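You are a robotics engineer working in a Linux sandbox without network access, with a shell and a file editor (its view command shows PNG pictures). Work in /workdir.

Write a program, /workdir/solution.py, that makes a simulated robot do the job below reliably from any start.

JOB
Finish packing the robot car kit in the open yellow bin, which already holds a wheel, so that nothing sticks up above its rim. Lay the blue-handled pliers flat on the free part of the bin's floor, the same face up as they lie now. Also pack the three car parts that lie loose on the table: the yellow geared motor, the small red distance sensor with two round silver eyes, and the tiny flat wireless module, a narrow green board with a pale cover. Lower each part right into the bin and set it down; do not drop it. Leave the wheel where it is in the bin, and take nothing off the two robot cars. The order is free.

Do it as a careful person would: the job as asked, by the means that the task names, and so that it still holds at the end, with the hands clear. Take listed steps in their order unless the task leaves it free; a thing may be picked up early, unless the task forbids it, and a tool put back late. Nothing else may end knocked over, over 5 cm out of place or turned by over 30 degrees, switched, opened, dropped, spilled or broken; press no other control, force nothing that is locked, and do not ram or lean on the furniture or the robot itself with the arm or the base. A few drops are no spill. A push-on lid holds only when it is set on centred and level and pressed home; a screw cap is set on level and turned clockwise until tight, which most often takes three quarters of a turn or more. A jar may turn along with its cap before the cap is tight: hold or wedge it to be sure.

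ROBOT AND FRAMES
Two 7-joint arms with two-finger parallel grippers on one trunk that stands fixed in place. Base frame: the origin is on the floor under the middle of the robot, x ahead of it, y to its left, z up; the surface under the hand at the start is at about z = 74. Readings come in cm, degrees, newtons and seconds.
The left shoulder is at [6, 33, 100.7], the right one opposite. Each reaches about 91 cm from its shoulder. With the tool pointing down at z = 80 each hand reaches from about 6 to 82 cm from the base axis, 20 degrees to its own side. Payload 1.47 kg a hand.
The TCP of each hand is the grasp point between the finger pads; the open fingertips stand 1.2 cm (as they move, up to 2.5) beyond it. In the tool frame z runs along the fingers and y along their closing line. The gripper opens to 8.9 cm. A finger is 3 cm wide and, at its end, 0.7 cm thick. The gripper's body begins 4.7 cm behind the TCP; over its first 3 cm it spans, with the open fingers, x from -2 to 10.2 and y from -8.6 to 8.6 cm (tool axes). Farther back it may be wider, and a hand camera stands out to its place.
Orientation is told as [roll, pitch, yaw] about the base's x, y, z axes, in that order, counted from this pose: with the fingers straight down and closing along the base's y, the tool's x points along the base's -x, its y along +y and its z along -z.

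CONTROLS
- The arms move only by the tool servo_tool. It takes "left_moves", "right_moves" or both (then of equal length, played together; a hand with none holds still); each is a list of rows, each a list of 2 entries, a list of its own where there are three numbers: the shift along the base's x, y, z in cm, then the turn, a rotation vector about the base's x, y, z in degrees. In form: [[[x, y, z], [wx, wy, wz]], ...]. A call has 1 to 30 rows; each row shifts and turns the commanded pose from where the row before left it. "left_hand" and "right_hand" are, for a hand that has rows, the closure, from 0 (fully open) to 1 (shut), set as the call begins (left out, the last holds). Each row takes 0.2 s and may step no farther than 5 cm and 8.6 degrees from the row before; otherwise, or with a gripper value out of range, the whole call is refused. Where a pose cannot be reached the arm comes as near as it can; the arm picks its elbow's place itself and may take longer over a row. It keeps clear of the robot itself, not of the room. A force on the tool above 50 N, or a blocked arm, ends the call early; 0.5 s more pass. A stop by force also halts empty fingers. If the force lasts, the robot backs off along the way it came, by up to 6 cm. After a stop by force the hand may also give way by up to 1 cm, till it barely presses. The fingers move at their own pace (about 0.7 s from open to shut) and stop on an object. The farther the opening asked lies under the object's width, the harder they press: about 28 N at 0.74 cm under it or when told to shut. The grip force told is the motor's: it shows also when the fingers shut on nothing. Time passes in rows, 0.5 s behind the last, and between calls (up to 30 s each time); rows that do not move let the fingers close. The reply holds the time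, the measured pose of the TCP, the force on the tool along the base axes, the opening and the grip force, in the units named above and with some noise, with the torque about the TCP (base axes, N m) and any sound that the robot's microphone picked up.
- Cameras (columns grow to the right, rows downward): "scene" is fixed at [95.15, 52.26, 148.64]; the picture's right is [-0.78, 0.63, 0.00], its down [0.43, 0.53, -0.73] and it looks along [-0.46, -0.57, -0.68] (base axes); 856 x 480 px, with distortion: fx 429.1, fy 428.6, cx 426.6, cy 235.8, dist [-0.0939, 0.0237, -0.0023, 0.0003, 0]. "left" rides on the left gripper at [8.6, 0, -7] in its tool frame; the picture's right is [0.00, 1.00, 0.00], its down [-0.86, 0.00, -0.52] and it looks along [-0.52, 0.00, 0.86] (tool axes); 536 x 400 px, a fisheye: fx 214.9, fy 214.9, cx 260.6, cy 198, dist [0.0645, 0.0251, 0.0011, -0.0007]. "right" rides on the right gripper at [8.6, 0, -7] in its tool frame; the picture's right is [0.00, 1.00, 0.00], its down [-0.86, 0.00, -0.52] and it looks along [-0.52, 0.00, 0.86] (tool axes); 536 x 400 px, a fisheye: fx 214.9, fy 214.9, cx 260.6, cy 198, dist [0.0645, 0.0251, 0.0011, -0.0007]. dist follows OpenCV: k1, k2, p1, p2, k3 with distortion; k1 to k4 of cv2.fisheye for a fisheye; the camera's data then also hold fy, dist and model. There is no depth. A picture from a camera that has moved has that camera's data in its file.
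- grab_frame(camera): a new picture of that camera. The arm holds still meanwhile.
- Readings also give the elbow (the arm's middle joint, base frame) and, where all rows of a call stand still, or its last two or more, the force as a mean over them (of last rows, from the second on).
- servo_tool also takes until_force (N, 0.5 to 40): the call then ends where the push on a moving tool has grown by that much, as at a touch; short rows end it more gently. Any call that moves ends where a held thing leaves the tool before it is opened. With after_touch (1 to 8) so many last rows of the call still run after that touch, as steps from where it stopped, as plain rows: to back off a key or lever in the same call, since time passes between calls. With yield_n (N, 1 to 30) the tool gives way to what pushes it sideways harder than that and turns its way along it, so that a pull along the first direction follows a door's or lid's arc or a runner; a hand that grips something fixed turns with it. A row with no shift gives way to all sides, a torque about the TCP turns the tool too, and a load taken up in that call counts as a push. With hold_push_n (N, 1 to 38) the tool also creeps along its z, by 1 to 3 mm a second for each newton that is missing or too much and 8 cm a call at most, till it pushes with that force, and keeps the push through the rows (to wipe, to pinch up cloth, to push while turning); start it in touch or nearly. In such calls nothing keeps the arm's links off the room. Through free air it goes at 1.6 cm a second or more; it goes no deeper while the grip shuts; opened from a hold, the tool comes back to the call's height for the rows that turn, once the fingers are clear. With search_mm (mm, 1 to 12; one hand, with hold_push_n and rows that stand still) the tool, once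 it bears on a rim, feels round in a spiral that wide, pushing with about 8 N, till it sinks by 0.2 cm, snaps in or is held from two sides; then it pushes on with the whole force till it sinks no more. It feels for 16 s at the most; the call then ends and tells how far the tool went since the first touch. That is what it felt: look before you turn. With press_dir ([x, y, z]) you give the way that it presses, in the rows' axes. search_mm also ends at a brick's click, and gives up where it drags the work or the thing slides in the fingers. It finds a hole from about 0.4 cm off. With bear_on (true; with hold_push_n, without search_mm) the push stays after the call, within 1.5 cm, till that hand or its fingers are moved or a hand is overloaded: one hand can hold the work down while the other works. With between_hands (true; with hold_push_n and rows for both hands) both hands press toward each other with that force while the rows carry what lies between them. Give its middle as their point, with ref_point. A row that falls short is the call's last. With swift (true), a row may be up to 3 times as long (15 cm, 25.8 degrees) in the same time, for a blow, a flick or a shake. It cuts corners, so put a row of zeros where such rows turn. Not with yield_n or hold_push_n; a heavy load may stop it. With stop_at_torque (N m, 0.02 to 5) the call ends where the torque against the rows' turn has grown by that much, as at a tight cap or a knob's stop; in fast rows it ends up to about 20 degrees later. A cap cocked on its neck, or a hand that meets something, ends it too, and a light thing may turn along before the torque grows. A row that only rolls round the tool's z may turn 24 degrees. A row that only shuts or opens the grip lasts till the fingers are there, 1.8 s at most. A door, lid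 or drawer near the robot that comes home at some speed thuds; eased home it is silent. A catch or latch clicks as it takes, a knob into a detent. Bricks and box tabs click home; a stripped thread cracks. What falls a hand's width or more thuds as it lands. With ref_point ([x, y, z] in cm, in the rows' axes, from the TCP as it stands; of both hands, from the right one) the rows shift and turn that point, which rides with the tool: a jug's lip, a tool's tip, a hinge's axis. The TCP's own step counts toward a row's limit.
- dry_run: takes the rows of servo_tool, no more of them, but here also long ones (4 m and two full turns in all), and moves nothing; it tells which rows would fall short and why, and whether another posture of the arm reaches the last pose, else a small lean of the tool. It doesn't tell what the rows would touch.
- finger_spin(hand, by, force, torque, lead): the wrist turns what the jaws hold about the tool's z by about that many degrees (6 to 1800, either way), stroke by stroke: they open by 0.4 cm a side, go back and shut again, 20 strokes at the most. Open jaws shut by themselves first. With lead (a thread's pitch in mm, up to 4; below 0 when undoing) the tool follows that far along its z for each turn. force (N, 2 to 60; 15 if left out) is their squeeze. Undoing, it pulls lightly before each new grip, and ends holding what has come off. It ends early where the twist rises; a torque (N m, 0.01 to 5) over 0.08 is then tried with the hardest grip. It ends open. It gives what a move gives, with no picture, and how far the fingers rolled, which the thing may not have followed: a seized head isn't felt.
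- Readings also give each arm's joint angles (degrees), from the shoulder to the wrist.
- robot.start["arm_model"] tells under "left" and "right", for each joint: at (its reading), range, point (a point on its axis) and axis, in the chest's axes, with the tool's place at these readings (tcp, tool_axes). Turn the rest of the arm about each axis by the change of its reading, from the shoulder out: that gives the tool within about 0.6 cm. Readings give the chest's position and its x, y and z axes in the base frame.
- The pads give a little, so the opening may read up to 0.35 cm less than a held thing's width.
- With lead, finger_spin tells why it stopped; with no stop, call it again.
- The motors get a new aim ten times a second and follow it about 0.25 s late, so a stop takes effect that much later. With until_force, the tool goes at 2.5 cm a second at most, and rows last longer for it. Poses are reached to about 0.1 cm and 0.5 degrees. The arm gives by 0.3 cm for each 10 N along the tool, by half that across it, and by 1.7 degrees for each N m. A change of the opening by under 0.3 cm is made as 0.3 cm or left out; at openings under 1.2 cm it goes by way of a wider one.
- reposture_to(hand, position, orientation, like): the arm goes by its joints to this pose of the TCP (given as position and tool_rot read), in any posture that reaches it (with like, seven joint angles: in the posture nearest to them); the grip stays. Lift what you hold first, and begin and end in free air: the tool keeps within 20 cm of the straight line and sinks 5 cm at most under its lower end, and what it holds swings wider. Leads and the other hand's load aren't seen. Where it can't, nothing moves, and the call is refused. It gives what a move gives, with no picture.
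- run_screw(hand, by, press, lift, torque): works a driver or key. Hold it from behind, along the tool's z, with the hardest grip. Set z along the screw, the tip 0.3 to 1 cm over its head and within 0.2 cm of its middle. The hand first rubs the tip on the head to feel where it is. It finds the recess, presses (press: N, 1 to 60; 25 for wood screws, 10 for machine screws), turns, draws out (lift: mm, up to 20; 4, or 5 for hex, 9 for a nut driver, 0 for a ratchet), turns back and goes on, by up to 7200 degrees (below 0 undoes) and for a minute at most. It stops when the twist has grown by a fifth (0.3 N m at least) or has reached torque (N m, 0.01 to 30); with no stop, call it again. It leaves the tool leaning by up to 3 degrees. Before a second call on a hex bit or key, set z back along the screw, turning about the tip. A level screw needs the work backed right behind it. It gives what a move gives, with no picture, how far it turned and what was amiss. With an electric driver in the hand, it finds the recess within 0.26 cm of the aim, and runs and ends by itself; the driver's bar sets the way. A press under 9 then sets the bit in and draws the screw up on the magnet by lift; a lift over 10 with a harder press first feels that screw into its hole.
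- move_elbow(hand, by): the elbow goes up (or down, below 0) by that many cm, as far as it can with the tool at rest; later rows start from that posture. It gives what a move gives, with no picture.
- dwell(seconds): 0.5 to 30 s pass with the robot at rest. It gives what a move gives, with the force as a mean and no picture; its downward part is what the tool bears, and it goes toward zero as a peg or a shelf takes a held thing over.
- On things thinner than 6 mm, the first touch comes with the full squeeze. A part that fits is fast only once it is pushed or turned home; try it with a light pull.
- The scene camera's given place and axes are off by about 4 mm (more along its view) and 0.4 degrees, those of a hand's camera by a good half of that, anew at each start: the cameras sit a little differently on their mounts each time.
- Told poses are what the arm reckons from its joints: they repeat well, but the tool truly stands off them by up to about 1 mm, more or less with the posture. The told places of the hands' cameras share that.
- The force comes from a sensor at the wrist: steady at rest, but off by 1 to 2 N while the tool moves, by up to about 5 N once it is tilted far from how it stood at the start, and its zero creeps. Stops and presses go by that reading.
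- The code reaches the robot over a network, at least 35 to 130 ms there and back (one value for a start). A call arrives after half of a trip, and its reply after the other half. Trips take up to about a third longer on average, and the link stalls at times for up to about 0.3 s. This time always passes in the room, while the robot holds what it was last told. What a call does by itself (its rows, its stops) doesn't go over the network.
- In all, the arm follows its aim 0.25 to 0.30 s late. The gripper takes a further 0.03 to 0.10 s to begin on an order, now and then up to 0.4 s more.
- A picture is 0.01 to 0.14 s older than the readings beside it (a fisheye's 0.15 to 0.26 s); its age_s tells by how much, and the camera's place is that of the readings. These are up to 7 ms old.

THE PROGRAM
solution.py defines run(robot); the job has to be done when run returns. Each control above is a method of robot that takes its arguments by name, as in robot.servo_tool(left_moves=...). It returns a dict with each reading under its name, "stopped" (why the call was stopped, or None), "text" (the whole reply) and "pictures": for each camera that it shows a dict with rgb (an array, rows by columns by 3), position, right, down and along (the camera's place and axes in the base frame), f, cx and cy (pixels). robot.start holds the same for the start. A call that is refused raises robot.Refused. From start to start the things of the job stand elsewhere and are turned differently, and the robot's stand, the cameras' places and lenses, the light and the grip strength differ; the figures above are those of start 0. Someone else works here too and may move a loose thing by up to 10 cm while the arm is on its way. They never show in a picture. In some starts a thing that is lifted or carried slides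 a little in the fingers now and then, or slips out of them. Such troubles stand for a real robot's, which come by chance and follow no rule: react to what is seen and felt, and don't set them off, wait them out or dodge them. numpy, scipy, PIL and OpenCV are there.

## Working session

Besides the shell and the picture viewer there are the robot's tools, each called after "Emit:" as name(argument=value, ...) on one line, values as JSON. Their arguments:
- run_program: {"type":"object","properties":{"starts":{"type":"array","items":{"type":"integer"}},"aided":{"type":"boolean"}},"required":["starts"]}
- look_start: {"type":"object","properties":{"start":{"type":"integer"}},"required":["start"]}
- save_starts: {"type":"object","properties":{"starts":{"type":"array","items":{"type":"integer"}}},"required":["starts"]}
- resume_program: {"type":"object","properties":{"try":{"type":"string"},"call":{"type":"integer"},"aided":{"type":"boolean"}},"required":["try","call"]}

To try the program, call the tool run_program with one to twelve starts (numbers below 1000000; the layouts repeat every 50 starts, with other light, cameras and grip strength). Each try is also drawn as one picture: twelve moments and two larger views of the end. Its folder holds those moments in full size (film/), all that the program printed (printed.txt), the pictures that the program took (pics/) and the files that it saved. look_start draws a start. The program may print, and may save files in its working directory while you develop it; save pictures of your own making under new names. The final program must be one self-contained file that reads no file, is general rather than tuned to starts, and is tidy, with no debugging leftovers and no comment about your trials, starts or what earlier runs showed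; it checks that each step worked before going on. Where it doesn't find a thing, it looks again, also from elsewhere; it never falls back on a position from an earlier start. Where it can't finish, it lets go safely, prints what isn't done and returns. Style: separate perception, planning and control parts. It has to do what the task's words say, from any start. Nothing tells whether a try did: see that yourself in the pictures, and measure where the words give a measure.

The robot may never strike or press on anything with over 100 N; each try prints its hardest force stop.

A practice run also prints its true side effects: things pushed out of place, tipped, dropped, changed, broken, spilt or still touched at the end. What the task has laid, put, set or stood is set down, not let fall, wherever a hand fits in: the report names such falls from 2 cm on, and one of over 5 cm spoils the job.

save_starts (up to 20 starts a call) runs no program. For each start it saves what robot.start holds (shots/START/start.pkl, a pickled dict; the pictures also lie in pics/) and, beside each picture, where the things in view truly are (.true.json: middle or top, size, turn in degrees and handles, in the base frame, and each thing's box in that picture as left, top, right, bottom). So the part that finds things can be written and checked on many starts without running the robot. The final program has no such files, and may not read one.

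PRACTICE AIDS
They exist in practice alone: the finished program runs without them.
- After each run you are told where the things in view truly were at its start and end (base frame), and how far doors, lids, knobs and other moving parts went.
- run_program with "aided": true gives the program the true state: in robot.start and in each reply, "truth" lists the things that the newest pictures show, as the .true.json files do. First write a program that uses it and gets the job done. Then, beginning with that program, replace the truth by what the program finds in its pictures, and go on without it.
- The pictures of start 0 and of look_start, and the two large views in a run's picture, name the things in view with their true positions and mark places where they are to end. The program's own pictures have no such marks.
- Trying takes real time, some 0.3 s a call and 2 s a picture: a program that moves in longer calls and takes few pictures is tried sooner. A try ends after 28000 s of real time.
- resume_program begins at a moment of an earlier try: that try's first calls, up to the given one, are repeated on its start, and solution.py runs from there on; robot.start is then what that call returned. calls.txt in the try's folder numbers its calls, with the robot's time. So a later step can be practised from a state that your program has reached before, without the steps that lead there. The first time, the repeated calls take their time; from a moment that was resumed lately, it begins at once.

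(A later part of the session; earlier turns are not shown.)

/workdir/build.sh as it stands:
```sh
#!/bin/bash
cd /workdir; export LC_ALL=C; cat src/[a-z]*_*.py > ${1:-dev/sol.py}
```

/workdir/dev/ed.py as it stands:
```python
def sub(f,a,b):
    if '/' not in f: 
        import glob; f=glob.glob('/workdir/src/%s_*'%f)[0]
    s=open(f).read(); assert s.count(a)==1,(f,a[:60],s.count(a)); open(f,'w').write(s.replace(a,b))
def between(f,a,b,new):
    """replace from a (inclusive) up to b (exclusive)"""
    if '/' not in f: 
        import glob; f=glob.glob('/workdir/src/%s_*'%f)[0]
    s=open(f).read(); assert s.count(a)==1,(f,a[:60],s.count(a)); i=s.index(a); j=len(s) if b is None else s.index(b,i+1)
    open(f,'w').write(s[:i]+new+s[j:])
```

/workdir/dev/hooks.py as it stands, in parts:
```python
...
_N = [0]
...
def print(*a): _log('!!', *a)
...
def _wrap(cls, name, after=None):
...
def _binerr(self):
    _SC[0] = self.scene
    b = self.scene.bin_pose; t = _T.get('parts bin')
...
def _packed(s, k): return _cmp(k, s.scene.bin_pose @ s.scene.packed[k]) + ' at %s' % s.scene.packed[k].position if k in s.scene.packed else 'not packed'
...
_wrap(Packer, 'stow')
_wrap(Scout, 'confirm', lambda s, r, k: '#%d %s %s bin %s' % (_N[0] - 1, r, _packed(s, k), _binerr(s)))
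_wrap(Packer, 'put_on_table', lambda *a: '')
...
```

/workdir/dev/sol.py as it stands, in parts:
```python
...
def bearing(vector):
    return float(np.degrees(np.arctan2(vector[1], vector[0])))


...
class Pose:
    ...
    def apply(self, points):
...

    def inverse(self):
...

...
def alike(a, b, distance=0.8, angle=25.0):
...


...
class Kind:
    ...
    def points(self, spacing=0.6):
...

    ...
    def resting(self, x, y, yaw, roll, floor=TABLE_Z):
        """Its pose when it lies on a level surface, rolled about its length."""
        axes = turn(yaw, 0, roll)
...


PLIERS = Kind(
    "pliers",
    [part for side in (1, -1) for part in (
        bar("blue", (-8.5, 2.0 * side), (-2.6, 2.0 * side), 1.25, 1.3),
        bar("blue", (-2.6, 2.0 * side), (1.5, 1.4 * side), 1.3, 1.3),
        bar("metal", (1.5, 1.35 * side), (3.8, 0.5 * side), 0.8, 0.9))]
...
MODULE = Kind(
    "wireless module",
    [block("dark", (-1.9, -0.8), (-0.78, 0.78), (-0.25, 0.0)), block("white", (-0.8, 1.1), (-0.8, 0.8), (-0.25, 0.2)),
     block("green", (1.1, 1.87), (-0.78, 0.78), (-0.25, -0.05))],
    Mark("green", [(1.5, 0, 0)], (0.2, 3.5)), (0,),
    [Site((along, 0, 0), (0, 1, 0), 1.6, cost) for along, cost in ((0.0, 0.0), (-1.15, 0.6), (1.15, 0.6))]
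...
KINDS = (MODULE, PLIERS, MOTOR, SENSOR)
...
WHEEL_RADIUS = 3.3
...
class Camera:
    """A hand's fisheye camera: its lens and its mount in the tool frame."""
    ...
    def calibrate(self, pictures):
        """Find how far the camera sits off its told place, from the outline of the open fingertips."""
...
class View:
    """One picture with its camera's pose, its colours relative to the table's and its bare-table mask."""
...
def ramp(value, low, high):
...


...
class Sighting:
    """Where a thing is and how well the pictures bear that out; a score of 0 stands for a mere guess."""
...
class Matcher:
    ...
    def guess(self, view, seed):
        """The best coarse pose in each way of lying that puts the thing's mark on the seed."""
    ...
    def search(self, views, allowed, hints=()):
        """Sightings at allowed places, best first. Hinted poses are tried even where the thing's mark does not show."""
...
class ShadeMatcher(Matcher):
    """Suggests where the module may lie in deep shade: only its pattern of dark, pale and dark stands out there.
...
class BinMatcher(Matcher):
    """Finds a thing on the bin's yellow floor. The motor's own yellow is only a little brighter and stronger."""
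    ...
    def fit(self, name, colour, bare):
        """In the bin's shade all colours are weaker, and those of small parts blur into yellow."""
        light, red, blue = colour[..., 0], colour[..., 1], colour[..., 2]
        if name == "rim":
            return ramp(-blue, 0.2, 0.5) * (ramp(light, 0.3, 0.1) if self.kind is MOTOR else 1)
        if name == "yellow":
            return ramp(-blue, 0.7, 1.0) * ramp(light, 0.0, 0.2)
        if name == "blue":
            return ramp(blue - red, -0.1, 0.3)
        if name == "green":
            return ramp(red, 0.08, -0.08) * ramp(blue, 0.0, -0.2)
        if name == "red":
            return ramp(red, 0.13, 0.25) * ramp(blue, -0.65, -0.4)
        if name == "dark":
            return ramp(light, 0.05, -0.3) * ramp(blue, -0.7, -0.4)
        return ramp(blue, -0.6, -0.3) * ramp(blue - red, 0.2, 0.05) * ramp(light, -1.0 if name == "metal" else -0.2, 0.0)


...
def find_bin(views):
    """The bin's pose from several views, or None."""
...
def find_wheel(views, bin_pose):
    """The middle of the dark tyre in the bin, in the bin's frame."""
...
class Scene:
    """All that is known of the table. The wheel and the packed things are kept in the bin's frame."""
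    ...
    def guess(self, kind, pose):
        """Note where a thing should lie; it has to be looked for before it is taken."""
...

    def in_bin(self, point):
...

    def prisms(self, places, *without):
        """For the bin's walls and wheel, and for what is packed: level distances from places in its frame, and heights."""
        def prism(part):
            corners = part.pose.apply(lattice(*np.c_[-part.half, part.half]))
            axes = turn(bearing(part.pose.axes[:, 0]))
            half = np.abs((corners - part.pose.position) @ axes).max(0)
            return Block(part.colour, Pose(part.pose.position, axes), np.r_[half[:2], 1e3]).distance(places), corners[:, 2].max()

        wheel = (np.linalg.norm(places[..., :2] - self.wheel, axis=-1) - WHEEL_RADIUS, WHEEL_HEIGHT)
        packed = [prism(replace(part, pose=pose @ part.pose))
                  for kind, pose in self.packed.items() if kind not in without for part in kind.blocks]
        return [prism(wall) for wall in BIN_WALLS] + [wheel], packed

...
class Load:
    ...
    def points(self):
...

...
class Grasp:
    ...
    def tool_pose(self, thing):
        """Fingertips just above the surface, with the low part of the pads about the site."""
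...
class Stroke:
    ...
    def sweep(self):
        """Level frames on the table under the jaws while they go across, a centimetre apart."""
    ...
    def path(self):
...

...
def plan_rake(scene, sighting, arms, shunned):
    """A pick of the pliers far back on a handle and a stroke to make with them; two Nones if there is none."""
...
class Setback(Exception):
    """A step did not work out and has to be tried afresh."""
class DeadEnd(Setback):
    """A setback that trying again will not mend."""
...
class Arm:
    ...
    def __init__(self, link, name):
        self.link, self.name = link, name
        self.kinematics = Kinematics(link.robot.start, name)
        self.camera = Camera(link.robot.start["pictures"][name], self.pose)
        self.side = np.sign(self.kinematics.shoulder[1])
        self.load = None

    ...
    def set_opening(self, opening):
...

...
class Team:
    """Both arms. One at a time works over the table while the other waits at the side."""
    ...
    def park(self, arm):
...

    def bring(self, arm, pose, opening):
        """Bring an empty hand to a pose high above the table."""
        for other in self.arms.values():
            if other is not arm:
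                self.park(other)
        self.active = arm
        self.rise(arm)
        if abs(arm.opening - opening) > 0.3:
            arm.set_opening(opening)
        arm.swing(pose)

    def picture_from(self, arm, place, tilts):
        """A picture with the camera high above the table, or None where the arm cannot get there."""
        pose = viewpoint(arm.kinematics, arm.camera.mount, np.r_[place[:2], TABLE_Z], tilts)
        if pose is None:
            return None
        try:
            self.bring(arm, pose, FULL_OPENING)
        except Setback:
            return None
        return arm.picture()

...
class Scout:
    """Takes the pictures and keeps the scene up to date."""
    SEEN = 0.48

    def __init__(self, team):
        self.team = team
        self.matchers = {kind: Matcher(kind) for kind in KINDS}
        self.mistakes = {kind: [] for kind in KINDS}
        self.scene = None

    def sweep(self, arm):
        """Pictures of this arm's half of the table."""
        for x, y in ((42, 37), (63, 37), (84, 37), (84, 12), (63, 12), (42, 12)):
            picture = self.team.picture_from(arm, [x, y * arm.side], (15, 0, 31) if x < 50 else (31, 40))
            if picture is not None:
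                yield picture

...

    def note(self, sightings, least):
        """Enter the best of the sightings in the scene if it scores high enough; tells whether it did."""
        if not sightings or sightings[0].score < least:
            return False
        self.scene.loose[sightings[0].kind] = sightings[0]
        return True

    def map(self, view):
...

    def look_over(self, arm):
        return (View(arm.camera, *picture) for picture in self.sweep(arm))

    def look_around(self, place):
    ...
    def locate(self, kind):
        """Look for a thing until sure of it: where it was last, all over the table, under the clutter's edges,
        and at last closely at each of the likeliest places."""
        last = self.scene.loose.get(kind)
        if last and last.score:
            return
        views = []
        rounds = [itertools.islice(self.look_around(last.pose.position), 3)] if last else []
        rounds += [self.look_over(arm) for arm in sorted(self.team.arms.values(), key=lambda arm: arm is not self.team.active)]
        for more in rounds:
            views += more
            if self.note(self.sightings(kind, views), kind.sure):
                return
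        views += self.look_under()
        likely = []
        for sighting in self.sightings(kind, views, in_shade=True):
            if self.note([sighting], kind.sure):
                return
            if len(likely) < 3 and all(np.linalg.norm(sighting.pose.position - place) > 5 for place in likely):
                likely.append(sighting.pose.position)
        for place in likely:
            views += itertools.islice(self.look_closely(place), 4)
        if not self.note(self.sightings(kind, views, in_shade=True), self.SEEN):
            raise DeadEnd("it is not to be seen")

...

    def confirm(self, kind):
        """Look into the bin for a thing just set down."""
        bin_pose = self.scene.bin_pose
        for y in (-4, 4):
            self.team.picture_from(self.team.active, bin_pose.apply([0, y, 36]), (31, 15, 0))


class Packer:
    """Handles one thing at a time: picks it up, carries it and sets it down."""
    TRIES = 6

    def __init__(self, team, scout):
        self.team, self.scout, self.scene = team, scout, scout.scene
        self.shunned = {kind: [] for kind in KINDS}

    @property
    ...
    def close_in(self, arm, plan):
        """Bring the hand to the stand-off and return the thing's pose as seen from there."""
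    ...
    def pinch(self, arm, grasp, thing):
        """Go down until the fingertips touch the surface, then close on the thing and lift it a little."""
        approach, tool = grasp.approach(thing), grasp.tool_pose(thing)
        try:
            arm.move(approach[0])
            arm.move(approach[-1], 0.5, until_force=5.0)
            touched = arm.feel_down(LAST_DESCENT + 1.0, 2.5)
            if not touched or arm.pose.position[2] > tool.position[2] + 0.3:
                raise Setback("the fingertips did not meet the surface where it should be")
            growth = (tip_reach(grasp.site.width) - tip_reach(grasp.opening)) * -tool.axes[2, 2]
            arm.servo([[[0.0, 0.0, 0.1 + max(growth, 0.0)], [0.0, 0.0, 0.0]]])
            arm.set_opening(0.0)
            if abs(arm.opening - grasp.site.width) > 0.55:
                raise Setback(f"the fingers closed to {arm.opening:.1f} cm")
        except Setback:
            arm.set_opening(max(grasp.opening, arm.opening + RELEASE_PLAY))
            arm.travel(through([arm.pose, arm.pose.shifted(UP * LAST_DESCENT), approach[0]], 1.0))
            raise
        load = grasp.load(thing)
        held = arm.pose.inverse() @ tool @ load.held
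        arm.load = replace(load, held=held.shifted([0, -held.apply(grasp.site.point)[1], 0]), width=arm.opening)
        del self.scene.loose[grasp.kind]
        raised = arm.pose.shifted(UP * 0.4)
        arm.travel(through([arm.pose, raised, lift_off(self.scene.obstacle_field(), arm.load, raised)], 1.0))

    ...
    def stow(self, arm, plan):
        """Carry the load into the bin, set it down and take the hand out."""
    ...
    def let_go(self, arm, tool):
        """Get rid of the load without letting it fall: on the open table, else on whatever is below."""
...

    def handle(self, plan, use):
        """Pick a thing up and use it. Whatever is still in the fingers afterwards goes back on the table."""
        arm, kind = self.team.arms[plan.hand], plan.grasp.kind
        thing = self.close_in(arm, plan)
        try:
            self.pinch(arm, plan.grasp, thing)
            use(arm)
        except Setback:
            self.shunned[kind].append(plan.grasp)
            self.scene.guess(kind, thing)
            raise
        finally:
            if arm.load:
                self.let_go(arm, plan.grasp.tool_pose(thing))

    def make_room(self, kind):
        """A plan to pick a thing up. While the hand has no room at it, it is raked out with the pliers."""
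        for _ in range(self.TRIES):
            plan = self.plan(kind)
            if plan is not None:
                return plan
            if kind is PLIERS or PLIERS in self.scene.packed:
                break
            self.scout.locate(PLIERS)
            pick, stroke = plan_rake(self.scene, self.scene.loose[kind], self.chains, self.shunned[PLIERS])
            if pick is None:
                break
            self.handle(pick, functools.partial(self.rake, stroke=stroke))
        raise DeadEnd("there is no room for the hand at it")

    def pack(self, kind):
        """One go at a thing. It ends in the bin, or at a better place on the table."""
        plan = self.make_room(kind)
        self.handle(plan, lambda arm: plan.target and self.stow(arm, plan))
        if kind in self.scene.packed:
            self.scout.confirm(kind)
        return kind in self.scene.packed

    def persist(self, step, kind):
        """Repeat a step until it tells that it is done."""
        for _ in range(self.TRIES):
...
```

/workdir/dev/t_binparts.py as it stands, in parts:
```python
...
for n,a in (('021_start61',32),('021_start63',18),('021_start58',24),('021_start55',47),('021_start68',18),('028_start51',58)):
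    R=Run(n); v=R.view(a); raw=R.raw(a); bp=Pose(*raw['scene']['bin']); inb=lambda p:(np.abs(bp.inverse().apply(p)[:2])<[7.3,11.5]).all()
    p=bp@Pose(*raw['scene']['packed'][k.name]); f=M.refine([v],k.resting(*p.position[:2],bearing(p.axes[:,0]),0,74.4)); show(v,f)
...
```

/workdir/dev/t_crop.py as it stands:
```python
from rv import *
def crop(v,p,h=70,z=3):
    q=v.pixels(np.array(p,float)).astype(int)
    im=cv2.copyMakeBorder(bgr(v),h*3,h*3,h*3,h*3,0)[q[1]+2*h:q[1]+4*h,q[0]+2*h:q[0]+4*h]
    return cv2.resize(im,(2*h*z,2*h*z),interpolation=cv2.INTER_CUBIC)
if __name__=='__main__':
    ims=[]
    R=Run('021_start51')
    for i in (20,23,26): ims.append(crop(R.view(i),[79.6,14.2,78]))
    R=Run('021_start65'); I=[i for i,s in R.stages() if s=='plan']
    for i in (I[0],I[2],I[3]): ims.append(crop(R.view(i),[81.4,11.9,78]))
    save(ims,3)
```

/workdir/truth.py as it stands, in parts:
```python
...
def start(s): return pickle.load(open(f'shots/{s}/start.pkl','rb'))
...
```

View /workdir/pics/a.png

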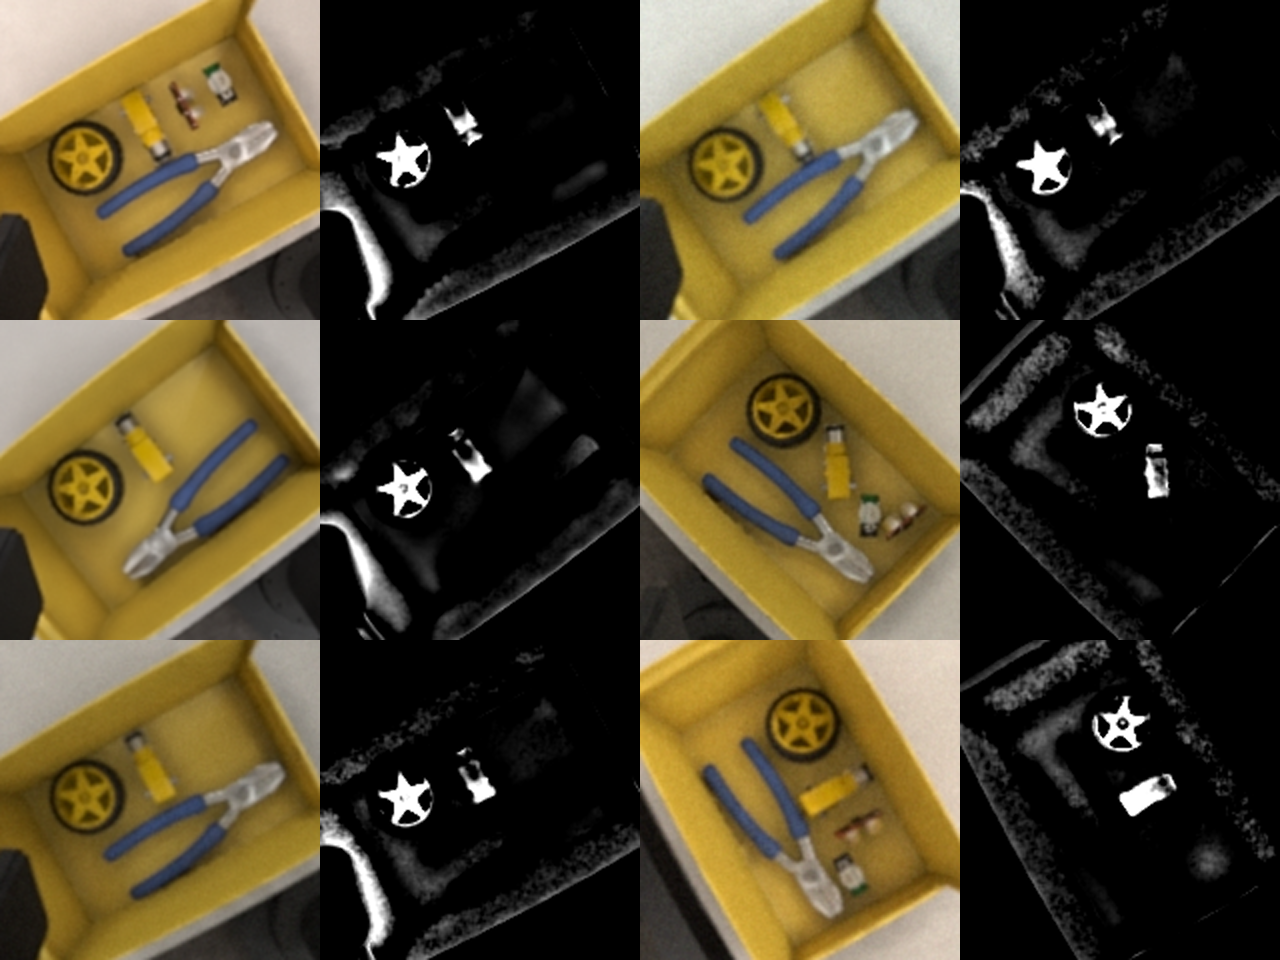

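```bash
cd /workdir; python - <<'E'
import sys,re; sys.path.insert(0,'dev')
from ed import *
sub('d','ramp(light, 0.3, 0.1) if','ramp(-blue, 1.2, 0.9) if')
sub('d','ramp(-blue, 0.7, 1.0) * ramp(light, 0.0, 0.2)','ramp(-blue, 0.9, 1.2) * ramp(light, -0.2, 0.05)')
E
./build.sh; cd dev; sed -i 's/inb=lambda p:(np.abs(bp.inverse().apply(p)\[:2\])<\[7.3,11.5\]).all()/inb=lambda p:(np.abs(bp.inverse().apply(p)[:2])<[7.3,11.5]).all() and np.linalg.norm(bp.inverse().apply(p)[:2]-[3.4,5.5])>3/' t_binstat.py; python t_binstat.py | grep -A1 geared; python t_binparts.py
```

```text
geared motor 33 median 0.78 err [0.2 0.4 0.8] [(0.67, 0.2, '1_start50#21'), (0.67, 0.2, '1_start50#29'), (0.72, 0.2, '1_start51#18'), (0.72, 0.4, '1_start63#18'), (0.72, 0.5, '1_start63#26'), (0.73, 0.2, '8_start65#50')] 
  false 21 [(0, '8_start57#53'), (0, '8_start57#60'), (0, '8_start65#35'), (0, '8_start65#42')]
0.77 g -0.34 rim [ 0.28  0.16 -0.68] 0.77 | dark [-0.22  0.06 -0.15] 0.65 | metal [ 0.51  0.09 -0.24] 0.76 | yellow [ 0.38  0.18 -1.41] 0.84
     [(0.77, array([ 3.29, -0.42])), (0.52, array([2.32, 5.87]))] [array([ 3.72, -0.38]), array([3.6 , 6.07])]
0.72 g -0.21 rim [ 0.15  0.15 -0.67] 0.68 | dark [-0.27  0.01  0.03] 0.77 | metal [ 0.11  0.05 -0.15] 0.90 | yellow [ 0.28  0.18 -1.26] 0.67
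     [(0.72, array([ 2.7 , -0.63])), (0.5, array([2.39, 5.59]))] [array([ 3.68, -0.63]), array([3.62, 5.86])]
0.79 g -0.11 rim [ 0.04  0.15 -0.72] 0.92 | dark [-0.55  0.11 -0.39] 0.81 | metal [ 0.06  0.09 -0.27] 0.74 | yellow [ 0.18  0.17 -1.32] 0.75
     [(0.79, array([ 3.32, -0.48])), (0.53, array([2.58, 5.18]))] [array([ 2.41, -0.59]), array([3.63, 5.74])]
0.84 g -0.01 rim [-0.09  0.16 -0.72] 0.87 | dark [-0.38  0.09 -0.3 ] 0.88 | metal [ 0.45  0.05 -0.15] 0.94 | yellow [ 0.1   0.19 -1.43] 0.79
     [(0.84, array([ 3.31, -1.  ])), (0.45, array([2.93, 5.26]))] [array([3.45, 5.71]), array([ 2.68, -1.77])]
0.81 g -0.08 rim [ 0.01  0.15 -0.71] 0.91 | dark [-0.49  0.11 -0.35] 0.89 | metal [ 0.04  0.1  -0.3 ] 0.76 | yellow [ 0.15  0.18 -1.34] 0.75
     [(0.81, array([ 3.24, -0.47])), (0.47, array([2.22, 5.73]))] [array([ 2.33, -0.55]), array([3.48, 5.8 ])]
0.76 g -0.09 rim [ 0.04  0.17 -0.79] 0.90 | dark [-0.47  0.17 -0.55] 0.46 | metal [ 0.25  0.12 -0.33] 0.74 | yellow [ 0.33  0.19 -1.4 ] 0.85
     [(0.76, array([ 3.15, -0.6 ])), (0.47, array([1.98, 6.02]))] [array([3.39, 5.81]), array([ 2.15, -0.61])]
```

```bash
cd /workdir; grep -h "held #" runs/01[4-9]*/log.txt runs/02[01468]*/log.txt | wc -l; python - <<'E'
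import glob,re,numpy as np
for f in sorted(glob.glob('/workdir/runs/0[12]*/log.txt')):
    kind=None
    for l in open(f):
        m=re.search(r'\] plan (\w+)',l)
        if m: kind=m.group(1)
        m=re.search(r'held #(\d+) w ([\d.]+) err \[(.*?)\] (-?\d+) tilt (\d+)/(\d+)',l)
        if m:
            e=np.array(m.group(3).split(),float); 
            if np.linalg.norm(e)>0.75 or abs(int(m.group(5))-int(m.group(6)))>14 and kind!='distan': print(f[14:-8],kind,l.strip()[:100])
E
```

```text
211
026_start1 geared [197|99]   held #24 w 1.41 err [-1.58 -0.01  0.19] 5 tilt 12/12
026_start15 geared [497|268]   held #61 w 1.44 err [-0.7   2.14  0.78] -24 tilt 7/11
026_start15 geared [518|277]   held #62 w 1.44 err [-1.64  0.4   0.77] -29 tilt 7/12
026_start15 pliers [989|522]   held #113 w 1.40 err [0.07 0.88 0.37] -2 tilt 5/15
026_start7 geared [358|200]   held #48 w 1.40 err [-1.06  0.27 -0.01] 4 tilt 11/11
```

```bash
cd /workdir; python - <<'E'
import sys,re; sys.path.insert(0,'dev')
from ed import *
# scene
sub('f','''    def prisms(self, places''','''    def on_bin_floor(self, point):
        return self.in_bin(point) and np.linalg.norm(self.bin_pose.inverse().apply(point)[:2] - self.wheel) > WHEEL_RADIUS - 0.5

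    def lies_clear(self, kind):
        """Whether a packed thing lies beside the wheel and the others rather than on them."""
        fixed, packed = self.prisms(self.packed[kind].apply(kind.points()), kind)
        return min(apart.min() for apart, _ in fixed[-1:] + packed) > -0.55

    def done(self, kind):
        return kind in self.packed and kind not in self.loose

    def prisms(self, places''')
sub('h','''        self.mistakes = {kind: [] for kind in KINDS}
''','''        self.bin_matchers = {kind: BinMatcher(kind) for kind in KINDS}
''')
sub('h','''    SEEN = 0.48
''','''    SEEN = 0.48
    SEEN_IN_BIN = 0.42
''')
between('h','''    def sweep(self, arm):''','''    def note(self, sightings''','''    def sweep(self, arm, shift=0.0):
        """Pictures of this arm's half of the table."""
        for x, y in ((42, 37), (63, 37), (84, 37), (84, 12), (63, 12), (42, 12)):
            picture = self.team.picture_from(arm, [x, (y + shift) * arm.side], (15, 0, 31) if x < 50 else (31, 40))
            if picture is not None:
                yield picture

    def first_views(self, arm):
        """Views of this arm's half of the table, whose pictures also serve to calibrate its camera."""
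        pictures = [arm.first_picture, *self.sweep(arm)]
        arm.camera.calibrate([picture for picture, _, _ in pictures])
        return [View(arm.camera, *picture) for picture in pictures]

    def survey(self):
        """Find the bin and the things, and map the free room."""
        arms = self.team.arms.values()
        views = [view for arm in arms for view in self.first_views(arm)]
        bin_pose = find_bin(views)
        for shift in (-8.0, 8.0):
            if bin_pose is None:
                views = [view for arm in arms for view in self.look_over(arm, shift)]
                bin_pose = find_bin(views)
        if bin_pose is None:
            raise DeadEnd("the bin is not to be seen")
        self.scene = self.team.scene = Scene(bin_pose, find_wheel(views, bin_pose))
        for kind in KINDS:
            self.note(self.sightings(kind, views), kind.sure)
        for view in views:
            self.map(view)

    def sightings(self, kind, views, expected=None, in_shade=False):
        """Where on the table the views may show a thing, best first; in the bin, if it is expected there."""
        def allowed(place):
            return not self.scene.in_bin(place) and (not expected or np.linalg.norm(place - expected.position) < 16)

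        if expected and self.scene.in_bin(expected.position):
            return self.bin_matchers[kind].search(views, self.scene.on_bin_floor, [expected])
        hints = [expected] if expected else ShadeMatcher().hints(views, allowed) if in_shade and kind is MODULE else []
        return self.matchers[kind].search(views, allowed, hints)

''')
sub('h','''    def look_over(self, arm):
        return (View(arm.camera, *picture) for picture in self.sweep(arm))
''','''    def look_over(self, arm, shift=0.0):
        return (View(arm.camera, *picture) for picture in self.sweep(arm, shift))

    def look_into_bin(self):
        """Views from above the bin, one at a time."""
        for offset in ((0, -4), (0, 4), (0, -11), (6, -2)):
            picture = self.team.picture_from(self.team.active, self.scene.bin_pose.apply([*offset, 0]), (31, 15, 0))
            if picture is not None:
                yield View(self.team.active.camera, *picture)
''')
between('h','''    def confirm(self, kind):''','''class Packer:''','''    def see_in_bin(self, kind, views):
        """Enter where in the bin the views show a thing; tells whether they do."""
        scene, hints = self.scene, []
        if kind in scene.packed:
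            pose = scene.bin_pose @ scene.packed[kind]
            hints = [kind.resting(*pose.position[:2], bearing(pose.axes[:, 0]), roll, BinMatcher.LEVEL) for roll in kind.rolls]
        found = self.bin_matchers[kind].search(views, scene.on_bin_floor, hints)
        if not found or found[0].score < self.SEEN_IN_BIN:
            return False
        scene.packed[kind] = scene.bin_pose.inverse() @ found[0].pose
        return True

    def confirm(self, kind):
        """Look into the bin for a thing that has left the hand, and note what has to be taken up again."""
        scene, views = self.scene, []
        for view in self.look_into_bin():
            views.append(view)
            if self.see_in_bin(kind, views):
                for other in set(scene.packed) - {kind}:
                    self.see_in_bin(other, views)
                if kind is PLIERS and not scene.lies_clear(kind):
                    scene.loose[kind] = Sighting(kind, scene.bin_pose @ scene.packed[kind], 1.0)
                return
        if kind in scene.packed:
            if self.note(self.sightings(kind, list(self.look_over(self.team.active))), kind.sure):
                del scene.packed[kind]
            else:
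                print(f"{kind.name}: it was set down in the bin, but is not to be seen there")


''')
sub('h','''        self.camera = Camera(link.robot.start["pictures"][name], self.pose)
''','''        self.first_picture = (link.robot.start["pictures"][name], self.pose, self.opening)
        self.camera = Camera(*self.first_picture[:2])
''')
sub('h','''        except Setback:
            arm.set_opening(max(grasp.opening''','''        except Setback:
            self.scene.guess(grasp.kind, thing)
            arm.set_opening(max(grasp.opening''')
sub('h','''        del self.scene.loose[grasp.kind]
''','''        del self.scene.loose[grasp.kind]
        self.scene.packed.pop(grasp.kind, None)
''')
between('h','''    def handle(self, plan, use):''',None,'''    def handle(self, plan, use):
        """Pick a thing up and use it. If it is still in the fingers afterwards, it goes back on the table."""
        arm, kind = self.team.arms[plan.hand], plan.grasp.kind
        thing = self.close_in(arm, plan)
        try:
            self.pinch(arm, plan.grasp, thing)
            use(arm)
        except Setback as setback:
            print(f"{kind.name}: {setback}")
            self.shunned[kind].append(plan.grasp)
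        if arm.load:
            self.let_go(arm, plan.grasp.tool_pose(thing))
        if kind not in self.scene.loose:
            self.scout.confirm(kind)

    def make_room(self, kind):
        """A plan to pick a thing up. While the hand has no room at it, it is raked out with the pliers."""
        for _ in range(self.TRIES):
            plan = self.plan(kind)
            if plan is not None:
                return plan
            if kind is PLIERS or PLIERS in self.scene.packed:
                break
            self.scout.locate(PLIERS)
            pick, stroke = plan_rake(self.scene, self.scene.loose[kind], self.chains, self.shunned[PLIERS])
            if pick is None:
                break
            self.handle(pick, functools.partial(self.rake, stroke=stroke))
        raise DeadEnd("there is no room for the hand at it")

    def pack(self, kind):
        """One go at a thing, which ends in the bin or at a better place on the table; tells whether it is packed."""
        if not self.scene.done(kind):
            plan = self.make_room(kind)
            self.handle(plan, lambda arm: plan.target and self.stow(arm, plan))
        return self.scene.done(kind)

    def persist(self, step, kind):
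        """Repeat a step until it tells that it is done."""
        for _ in range(self.TRIES):
            try:
                if step(kind):
                    return
            except Setback as setback:
                print(f"{kind.name}: {setback}")
                if isinstance(setback, DeadEnd):
                    return

    def pack_all(self):
        """The pliers may be needed as a rake, so the parts that go in after them are checked for room first."""
        for kind in KINDS[KINDS.index(PLIERS) + 1:]:
            self.persist(self.make_room, kind)
        for kind in KINDS:
            self.persist(self.pack, kind)


def run(robot):
    team = Team(robot)
    scout = Scout(team)
    try:
        scout.survey()
        Packer(team, scout).pack_all()
    except Setback as setback:
        print(f"Stopped: {setback}")
    team.withdraw()
    left = [kind.name for kind in KINDS if not (scout.scene and scout.scene.done(kind))]
    print("Not done: " + ", ".join(left) if left else "Everything is packed.")
''')
sub('h','''    def bring(self, arm, pose''','''    def withdraw(self):
        for arm in self.arms.values():
            try:
                self.park(arm)
            except Setback as setback:
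                print(f"The {arm.name} hand did not get clear: {setback}")

    def bring(self, arm, pose''')
sub('h','''        last = self.scene.loose.get(kind)
        if last and last.score:
            return
''','''        last = self.scene.loose.get(kind)
        if last and last.score:
            return
        if kind in self.scene.packed:
            del self.scene.loose[kind]
            self.confirm(kind)
            raise Setback("it had to be looked for in the bin")
''')
E
./build.sh; cat try.sh dev/lg.sh
```

```text
#!/bin/bash
cd /workdir; ./build.sh; cat dev/sol.py dev/hooks.py > solution.py; python3 -c "import solution"
#!/bin/bash
# short digest of runs: lg.sh 016
for d in /workdir/runs/$1*; do echo "== $(basename $d) $(tail -1 $d/log.txt | cut -d']' -f1)]"; 
python3 - $d/log.txt <<'PY'
import sys,re
out=[]
for l in open(sys.argv[1]):
    m=re.match(r'\[ *(\d+)\|(\d+)\] +(.*)',l)
    if not m: continue
    n,t=m.group(2),m.group(3)
    if t.startswith('plan'):
        g=re.search(r'plan (\w+) (\w)\w+ site \[.* (\S+) *\] flip \S+ skew (\S+) tilt (\S+) lean (\S+) play \S+ strain (\S+) cost \S+ lvl (\S+) -> (.*)',t)
        out.append('\n  %s %s w%s s%s t%s l%s st%s%s%s'%(g[1][:4],g[2],g[3],g[4],g[5],g[6],g[7],'' if g[8]=='0.4' else ' L'+g[8],(' FETCH' if 'FETCH' in g[9] else '')+(g[9][g[9].index(' SLIDE'):] if 'SLIDE' in g[9] else '')))
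    elif t.startswith('close_in'): out.append(' c'+t.split()[1]+':'+t.split()[2])
    elif t.startswith('lower'): out.append(' low%s%s'%('' if 'True' in t else '-FAIL',t.split()[3]))
    elif t.startswith('held'):
        e=re.search(r'err \[(.*?)\] (\S+) tilt (\S+)/(\S+)',t)
        if e:
            v=[float(x) for x in e[1].split()]
            if max(map(abs,v))>.45 or abs(float(e[2]))>8: out.append(' HELD(%s)'%t[5:])
    elif t.startswith('setback'): out.append(' <%s @%s>'%(t[8:],n))
    elif t.startswith('STOP'): out.append(' STOP@%s(%s)'%(n,t[5:110]))
    elif t.startswith('search'): out.append(' '+t)
    elif t.startswith('confirm'): out.append(' ok:'+t.split()[2])
    elif t.startswith('!!') and ':' not in t: out.append(' '+t)
print(''.join(out)[1:])
PY
done
```

```bash
cd /workdir; python - <<'E'
import sys,re; sys.path.insert(0,'dev')
from ed import *
sub('h','''        if kind in self.scene.packed:
            del self.scene.loose[kind]
            self.confirm(kind)
            raise Setback("it had to be looked for in the bin")
''','')
between('h','''        thing = self.close_in(arm, plan)
        try:''','''    def make_room(''','''        before = self.scene.loose[kind]
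        try:
            self.pinch(arm, plan.grasp, self.close_in(arm, plan))
            use(arm)
        except Setback as setback:
            print(f"{kind.name}: {setback}")
            if alike(self.scene.loose.get(kind, before).pose, before.pose, 1.5, 15.0):
                self.shunned[kind].append(plan.grasp)
        if arm.load:
            self.let_go(arm, plan.grasp.tool_pose(before.pose))
        if kind in self.scene.packed or kind not in self.scene.loose:
            self.scout.confirm(kind)

''')
sub('h','''        scene, views = self.scene, []
        for view in self.look_into_bin():''','''        scene, views = self.scene, []
        scene.loose.pop(kind, None)
        for view in self.look_into_bin():''')
sub('h','''                for other in set(scene.packed) - {kind}:
                    self.see_in_bin(other, views)
''','''                for other in [other for other in scene.packed if other is not kind]:
                    self.see_in_bin(other, views)
''')
sub('dev/hooks.py','''_wrap(Scout, 'confirm', lambda s, r, k: '#%d %s %s bin %s' % (_N[0] - 1, r, _packed(s, k), _binerr(s)))''','''_wrap(Scout, 'confirm', lambda s, r, k: '#%d %s %s bin %s' % (_N[0] - 1, s.scene.done(k), _packed(s, k), _binerr(s)))''')
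E
./try.sh
```

```text
(no output)
```

Emit:
run_program(starts=[2,101], aided=true)

```text
start 2: the program ran to its end; ended at 416 s after 193 calls; force stops 0; side effects: none; picture: runs/029_start2/film.png
truly, at the start (base frame, cm): pliers middle [80.9, 5.7, 74.8], turned -23.0 degrees; parts bin top [51.0, 10.0, 74.4], turned 0.0 degrees; wireless module middle [91.6, 22.0, 74.3], turned -131.0 degrees; parts bin middle [51.0, 10.0, 80.2], turned 0.0 degrees; geared motor middle [54.1, -30.4, 75.1], turned -66.0 degrees; distance sensor middle [82.8, -12.6, 74.9], turned 52.0 degrees; spare wheel middle [54.4, 15.5, 75.6], turned -90.0 degrees; marker pen middle [68.0, 26.0, 74.9], turned -70.0 degrees
truly, at the end (base frame, cm): pliers middle [48.6, 8.4, 75.2], turned 87.0 degrees; parts bin top [51.0, 10.0, 74.4], turned 0.0 degrees; wireless module middle [53.8, 2.2, 74.7], turned 145.0 degrees; parts bin middle [51.0, 10.0, 80.2], turned 0.0 degrees; geared motor middle [54.2, 9.7, 75.5], turned 92.0 degrees; distance sensor middle [54.6, 6.3, 75.3], turned -3.0 degrees
truly, parts that move: kitchen scale tare button slides from 0 (shut) to 2 (open) mm: -0 at the start, -0 to -0 on the way, -0 at the end; tester plunger slides from 0 (shut) to 8 (open) mm: -0 at the start, -0 to -0 on the way, -0 at the end; test wheel turns from 0 (shut) to 360 (open) degrees: -0 at the start, -0 to -0 on the way, -0 at the end; voltage dial turns from 0 (shut) to 270 (open) degrees: 0 at the start, 0 to 0 on the way, 0 at the end; drive wheel turns from 0 (shut) to 360 (open) degrees: -0 at the start, -0 to -0 on the way, -0 at the end; upload button slides from 0 (shut) to 1 (open) mm: -0 at the start, -0 to -0 on the way, -0 at the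 end; caster wheel turns from 0 (shut) to 360 (open) degrees: 2.8 at the start, 2.8 to 2.8 on the way, 2.8 at the end

start 101: the program ran to its end; ended at 558 s after 254 calls; force stops 0; side effects: none; picture: runs/029_start101/film.png
truly, at the start (base frame, cm): pliers middle [55.8, 16.2, 74.8], turned 180.0 degrees; parts bin top [31.0, 15.0, 74.4], turned 0.0 degrees; wireless module middle [79.6, 14.2, 74.3], turned 12.0 degrees; parts bin middle [31.0, 15.0, 80.2], turned 0.0 degrees; geared motor middle [37.5, -11.6, 75.1], turned 157.0 degrees; distance sensor middle [61.4, 0.4, 74.9], turned 161.0 degrees; spare wheel middle [34.4, 20.5, 75.6], turned -90.0 degrees; marker pen middle [48.0, 31.0, 74.9], turned -70.0 degrees; cross screwdriver middle [47.5, 48.0, 75.5], turned -78.0 degrees; empty tape core middle [48.5, -10.5, 74.9], turned -90.0 degrees
truly, at the end (base frame, cm): pliers middle [27.4, 13.5, 75.2], turned -85.0 degrees; parts bin top [31.0, 15.0, 74.4], turned 0.0 degrees; wireless module middle [34.1, 7.0, 74.7], turned -23.0 degrees; parts bin middle [31.0, 15.0, 80.2], turned 0.0 degrees; geared motor middle [34.1, 14.3, 75.5], turned 90.0 degrees; distance sensor middle [33.5, 10.1, 75.3], turned 165.0 degrees; sponge middle [38.5, -59.0, 75.6]; cross screwdriver middle [47.5, 48.0, 75.5], turned -78.0 degrees; alkaline battery middle [50.5, -45.4, 75.1], turned 0.0 degrees; rechargeable battery middle [50.5, -40.0, 75.1], turned 0.0 degrees; alkaline battery middle [51.1, -42.7, 75.1], turned 0.0 degrees; blue battery tray middle [50.5, -40.0, 75.1], turned -90.0 degrees; rechargeable battery middle [51.1, -37.3, 75.1], turned 0.0 degrees; spare wheel middle [34.4, 20.5, 75.6], turned -90.0 degrees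; rechargeable battery middle [50.5, -34.6, 75.1], turned 0.0 degrees; marker pen middle [48.0, 31.0, 74.9], turned -70.0 degrees
truly, parts that move: tester plunger slides from 0 (shut) to 8 (open) mm: -0 at the start, -0 to -0 on the way, -0 at the end; test wheel turns from 0 (shut) to 360 (open) degrees: -0 at the start, -0 to -0 on the way, -0 at the end; voltage dial turns from 0 (shut) to 270 (open) degrees: 0 at the start, 0 to 0 on the way, 0 at the end; supply switch turns from -12 (shut) to 12 (open) degrees: -12 at the start, -12 to -12 on the way, -12 at the end; station switch turns from -12 (shut) to 12 (open) degrees: -12 at the start, -12 to -12 on the way, -12 at the end; temperature dial turns from 0 (shut) to 270 (open) degrees: 0 at the start, 0 to 0 on the way, 0 at the end; run button slides from 0 (shut) to 2 (open) mm: -0 at the start, -0 to -0 on the way, -0 at the end; caster fork turns from 0 (shut) to 360 (open) degrees: 0 at the start, 0 to 0 on the way, 0 at the end
```

```bash
cd /workdir; dev/lg.sh 029; grep confirm runs/029*/log.txt | cut -c1-170; tail -1 runs/029_start2/log.txt
```

```text
== 029_start101 [558|254]
  gear r w1.83 s0 t0 l0 st0.00
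  dist r w1.6 s0 t10 l0 st0.39 c#23:0.91 !! RAKE tilt 22 course 0 side 1 len 15 swing 60 to [69.9  3.4] !! car moved 0.0/0.0 low-0.02 search #26-28 0.86 [70.91  2.75]
  wire l w1.6 s0 t30 l0 st1.73 c#35:0.89 low-0.04 ok:True search #38-40 0.93 [55.23 12.77]
  plie l w1.44 s0 t10 l0 st0.08 c#41:0.93 low-0.08 ok:True
  gear r w1.83 s0 t0 l0 st0.00 c#44:0.81 low-0.01 ok:True
  dist r w1.6 s0 t10 l0 st0.35 c#47:0.81 low-0.14 ok:True !! Everything is packed.
== 029_start2 [416|193]
  gear r w1.83 s0 t0 l0 st0.00
  dist r w1.6 s0 t30 l0 st0.93
  wire l w1.6 s-30 t55 l0 st4.88 c#24:0.75 low-0.40 ok:True
  plie l w1.44 s0 t20 l0 st0.32 c#27:0.92 low-0.04 ok:True
  gear r w1.83 s0 t0 l0 st0.00 c#30:0.79 low-0.00 ok:True
  dist r w1.6 s0 t20 l10 st0.97 c#33:0.83 low-0.47 ok:True !! Everything is packed.
runs/029_start101/log.txt:[358|168] confirm #37 True err [-0.05 -0.01 -0.05] 2 tilt 0/0 at [ 3.05 -8.03  0.65] bin [31.04 15.03] -0.3 true [31.0, 15.0] 0.0
runs/029_start101/log.txt:[427|202] confirm #43 True err [ 0.05 -0.18  0.  ] -1 tilt 1/0 at [-2.77 -1.68  1.2 ] bin [31.01 15.05] -0.4 true [31.0, 15.0] 0.0
runs/029_start101/log.txt:[489|228] confirm #46 True err [0.01 0.14 0.  ] -1 tilt 0/0 at [ 3.22 -0.56  1.5 ] bin [30.89 15.  ] 0.0 true [31.0, 15.0] 0.0
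runs/029_start101/log.txt:[555|253] confirm #49 True err [-0.09  0.19  0.  ] -1 tilt 17/17 at [ 2.47 -4.71  1.3 ] bin [30.94 15.01] -0.1 true [31.0, 15.0] 0.0
runs/029_start2/log.txt:[226|115] confirm #26 True err [ 0.24 -0.13 -0.05] 0 tilt 0/0 at [ 2.94 -7.8   0.65] bin [51.11  9.87] -0.1 true [51.0, 10.0] 0.0
runs/029_start2/log.txt:[286|140] confirm #29 True err [0.16 0.03 0.  ] -0 tilt 1/0 at [-3.02 -1.58  1.2 ] bin [50.99 10.06] 0.2 true [51.0, 10.0] 0.0
runs/029_start2/log.txt:[352|166] confirm #32 True err [0.04 0.28 0.  ] -1 tilt 0/0 at [ 3.23 -0.31  1.5 ] bin [51.   10.08] 0.3 true [51.0, 10.0] 0.0
runs/029_start2/log.txt:[413|192] confirm #35 True err [0.11 0.15 0.  ] 2 tilt 17/17 at [ 3.61 -3.64  1.3 ] bin [51.09 10.08] 0.1 true [51.0, 10.0] 0.0
[416|193] !! Everything is packed.
```

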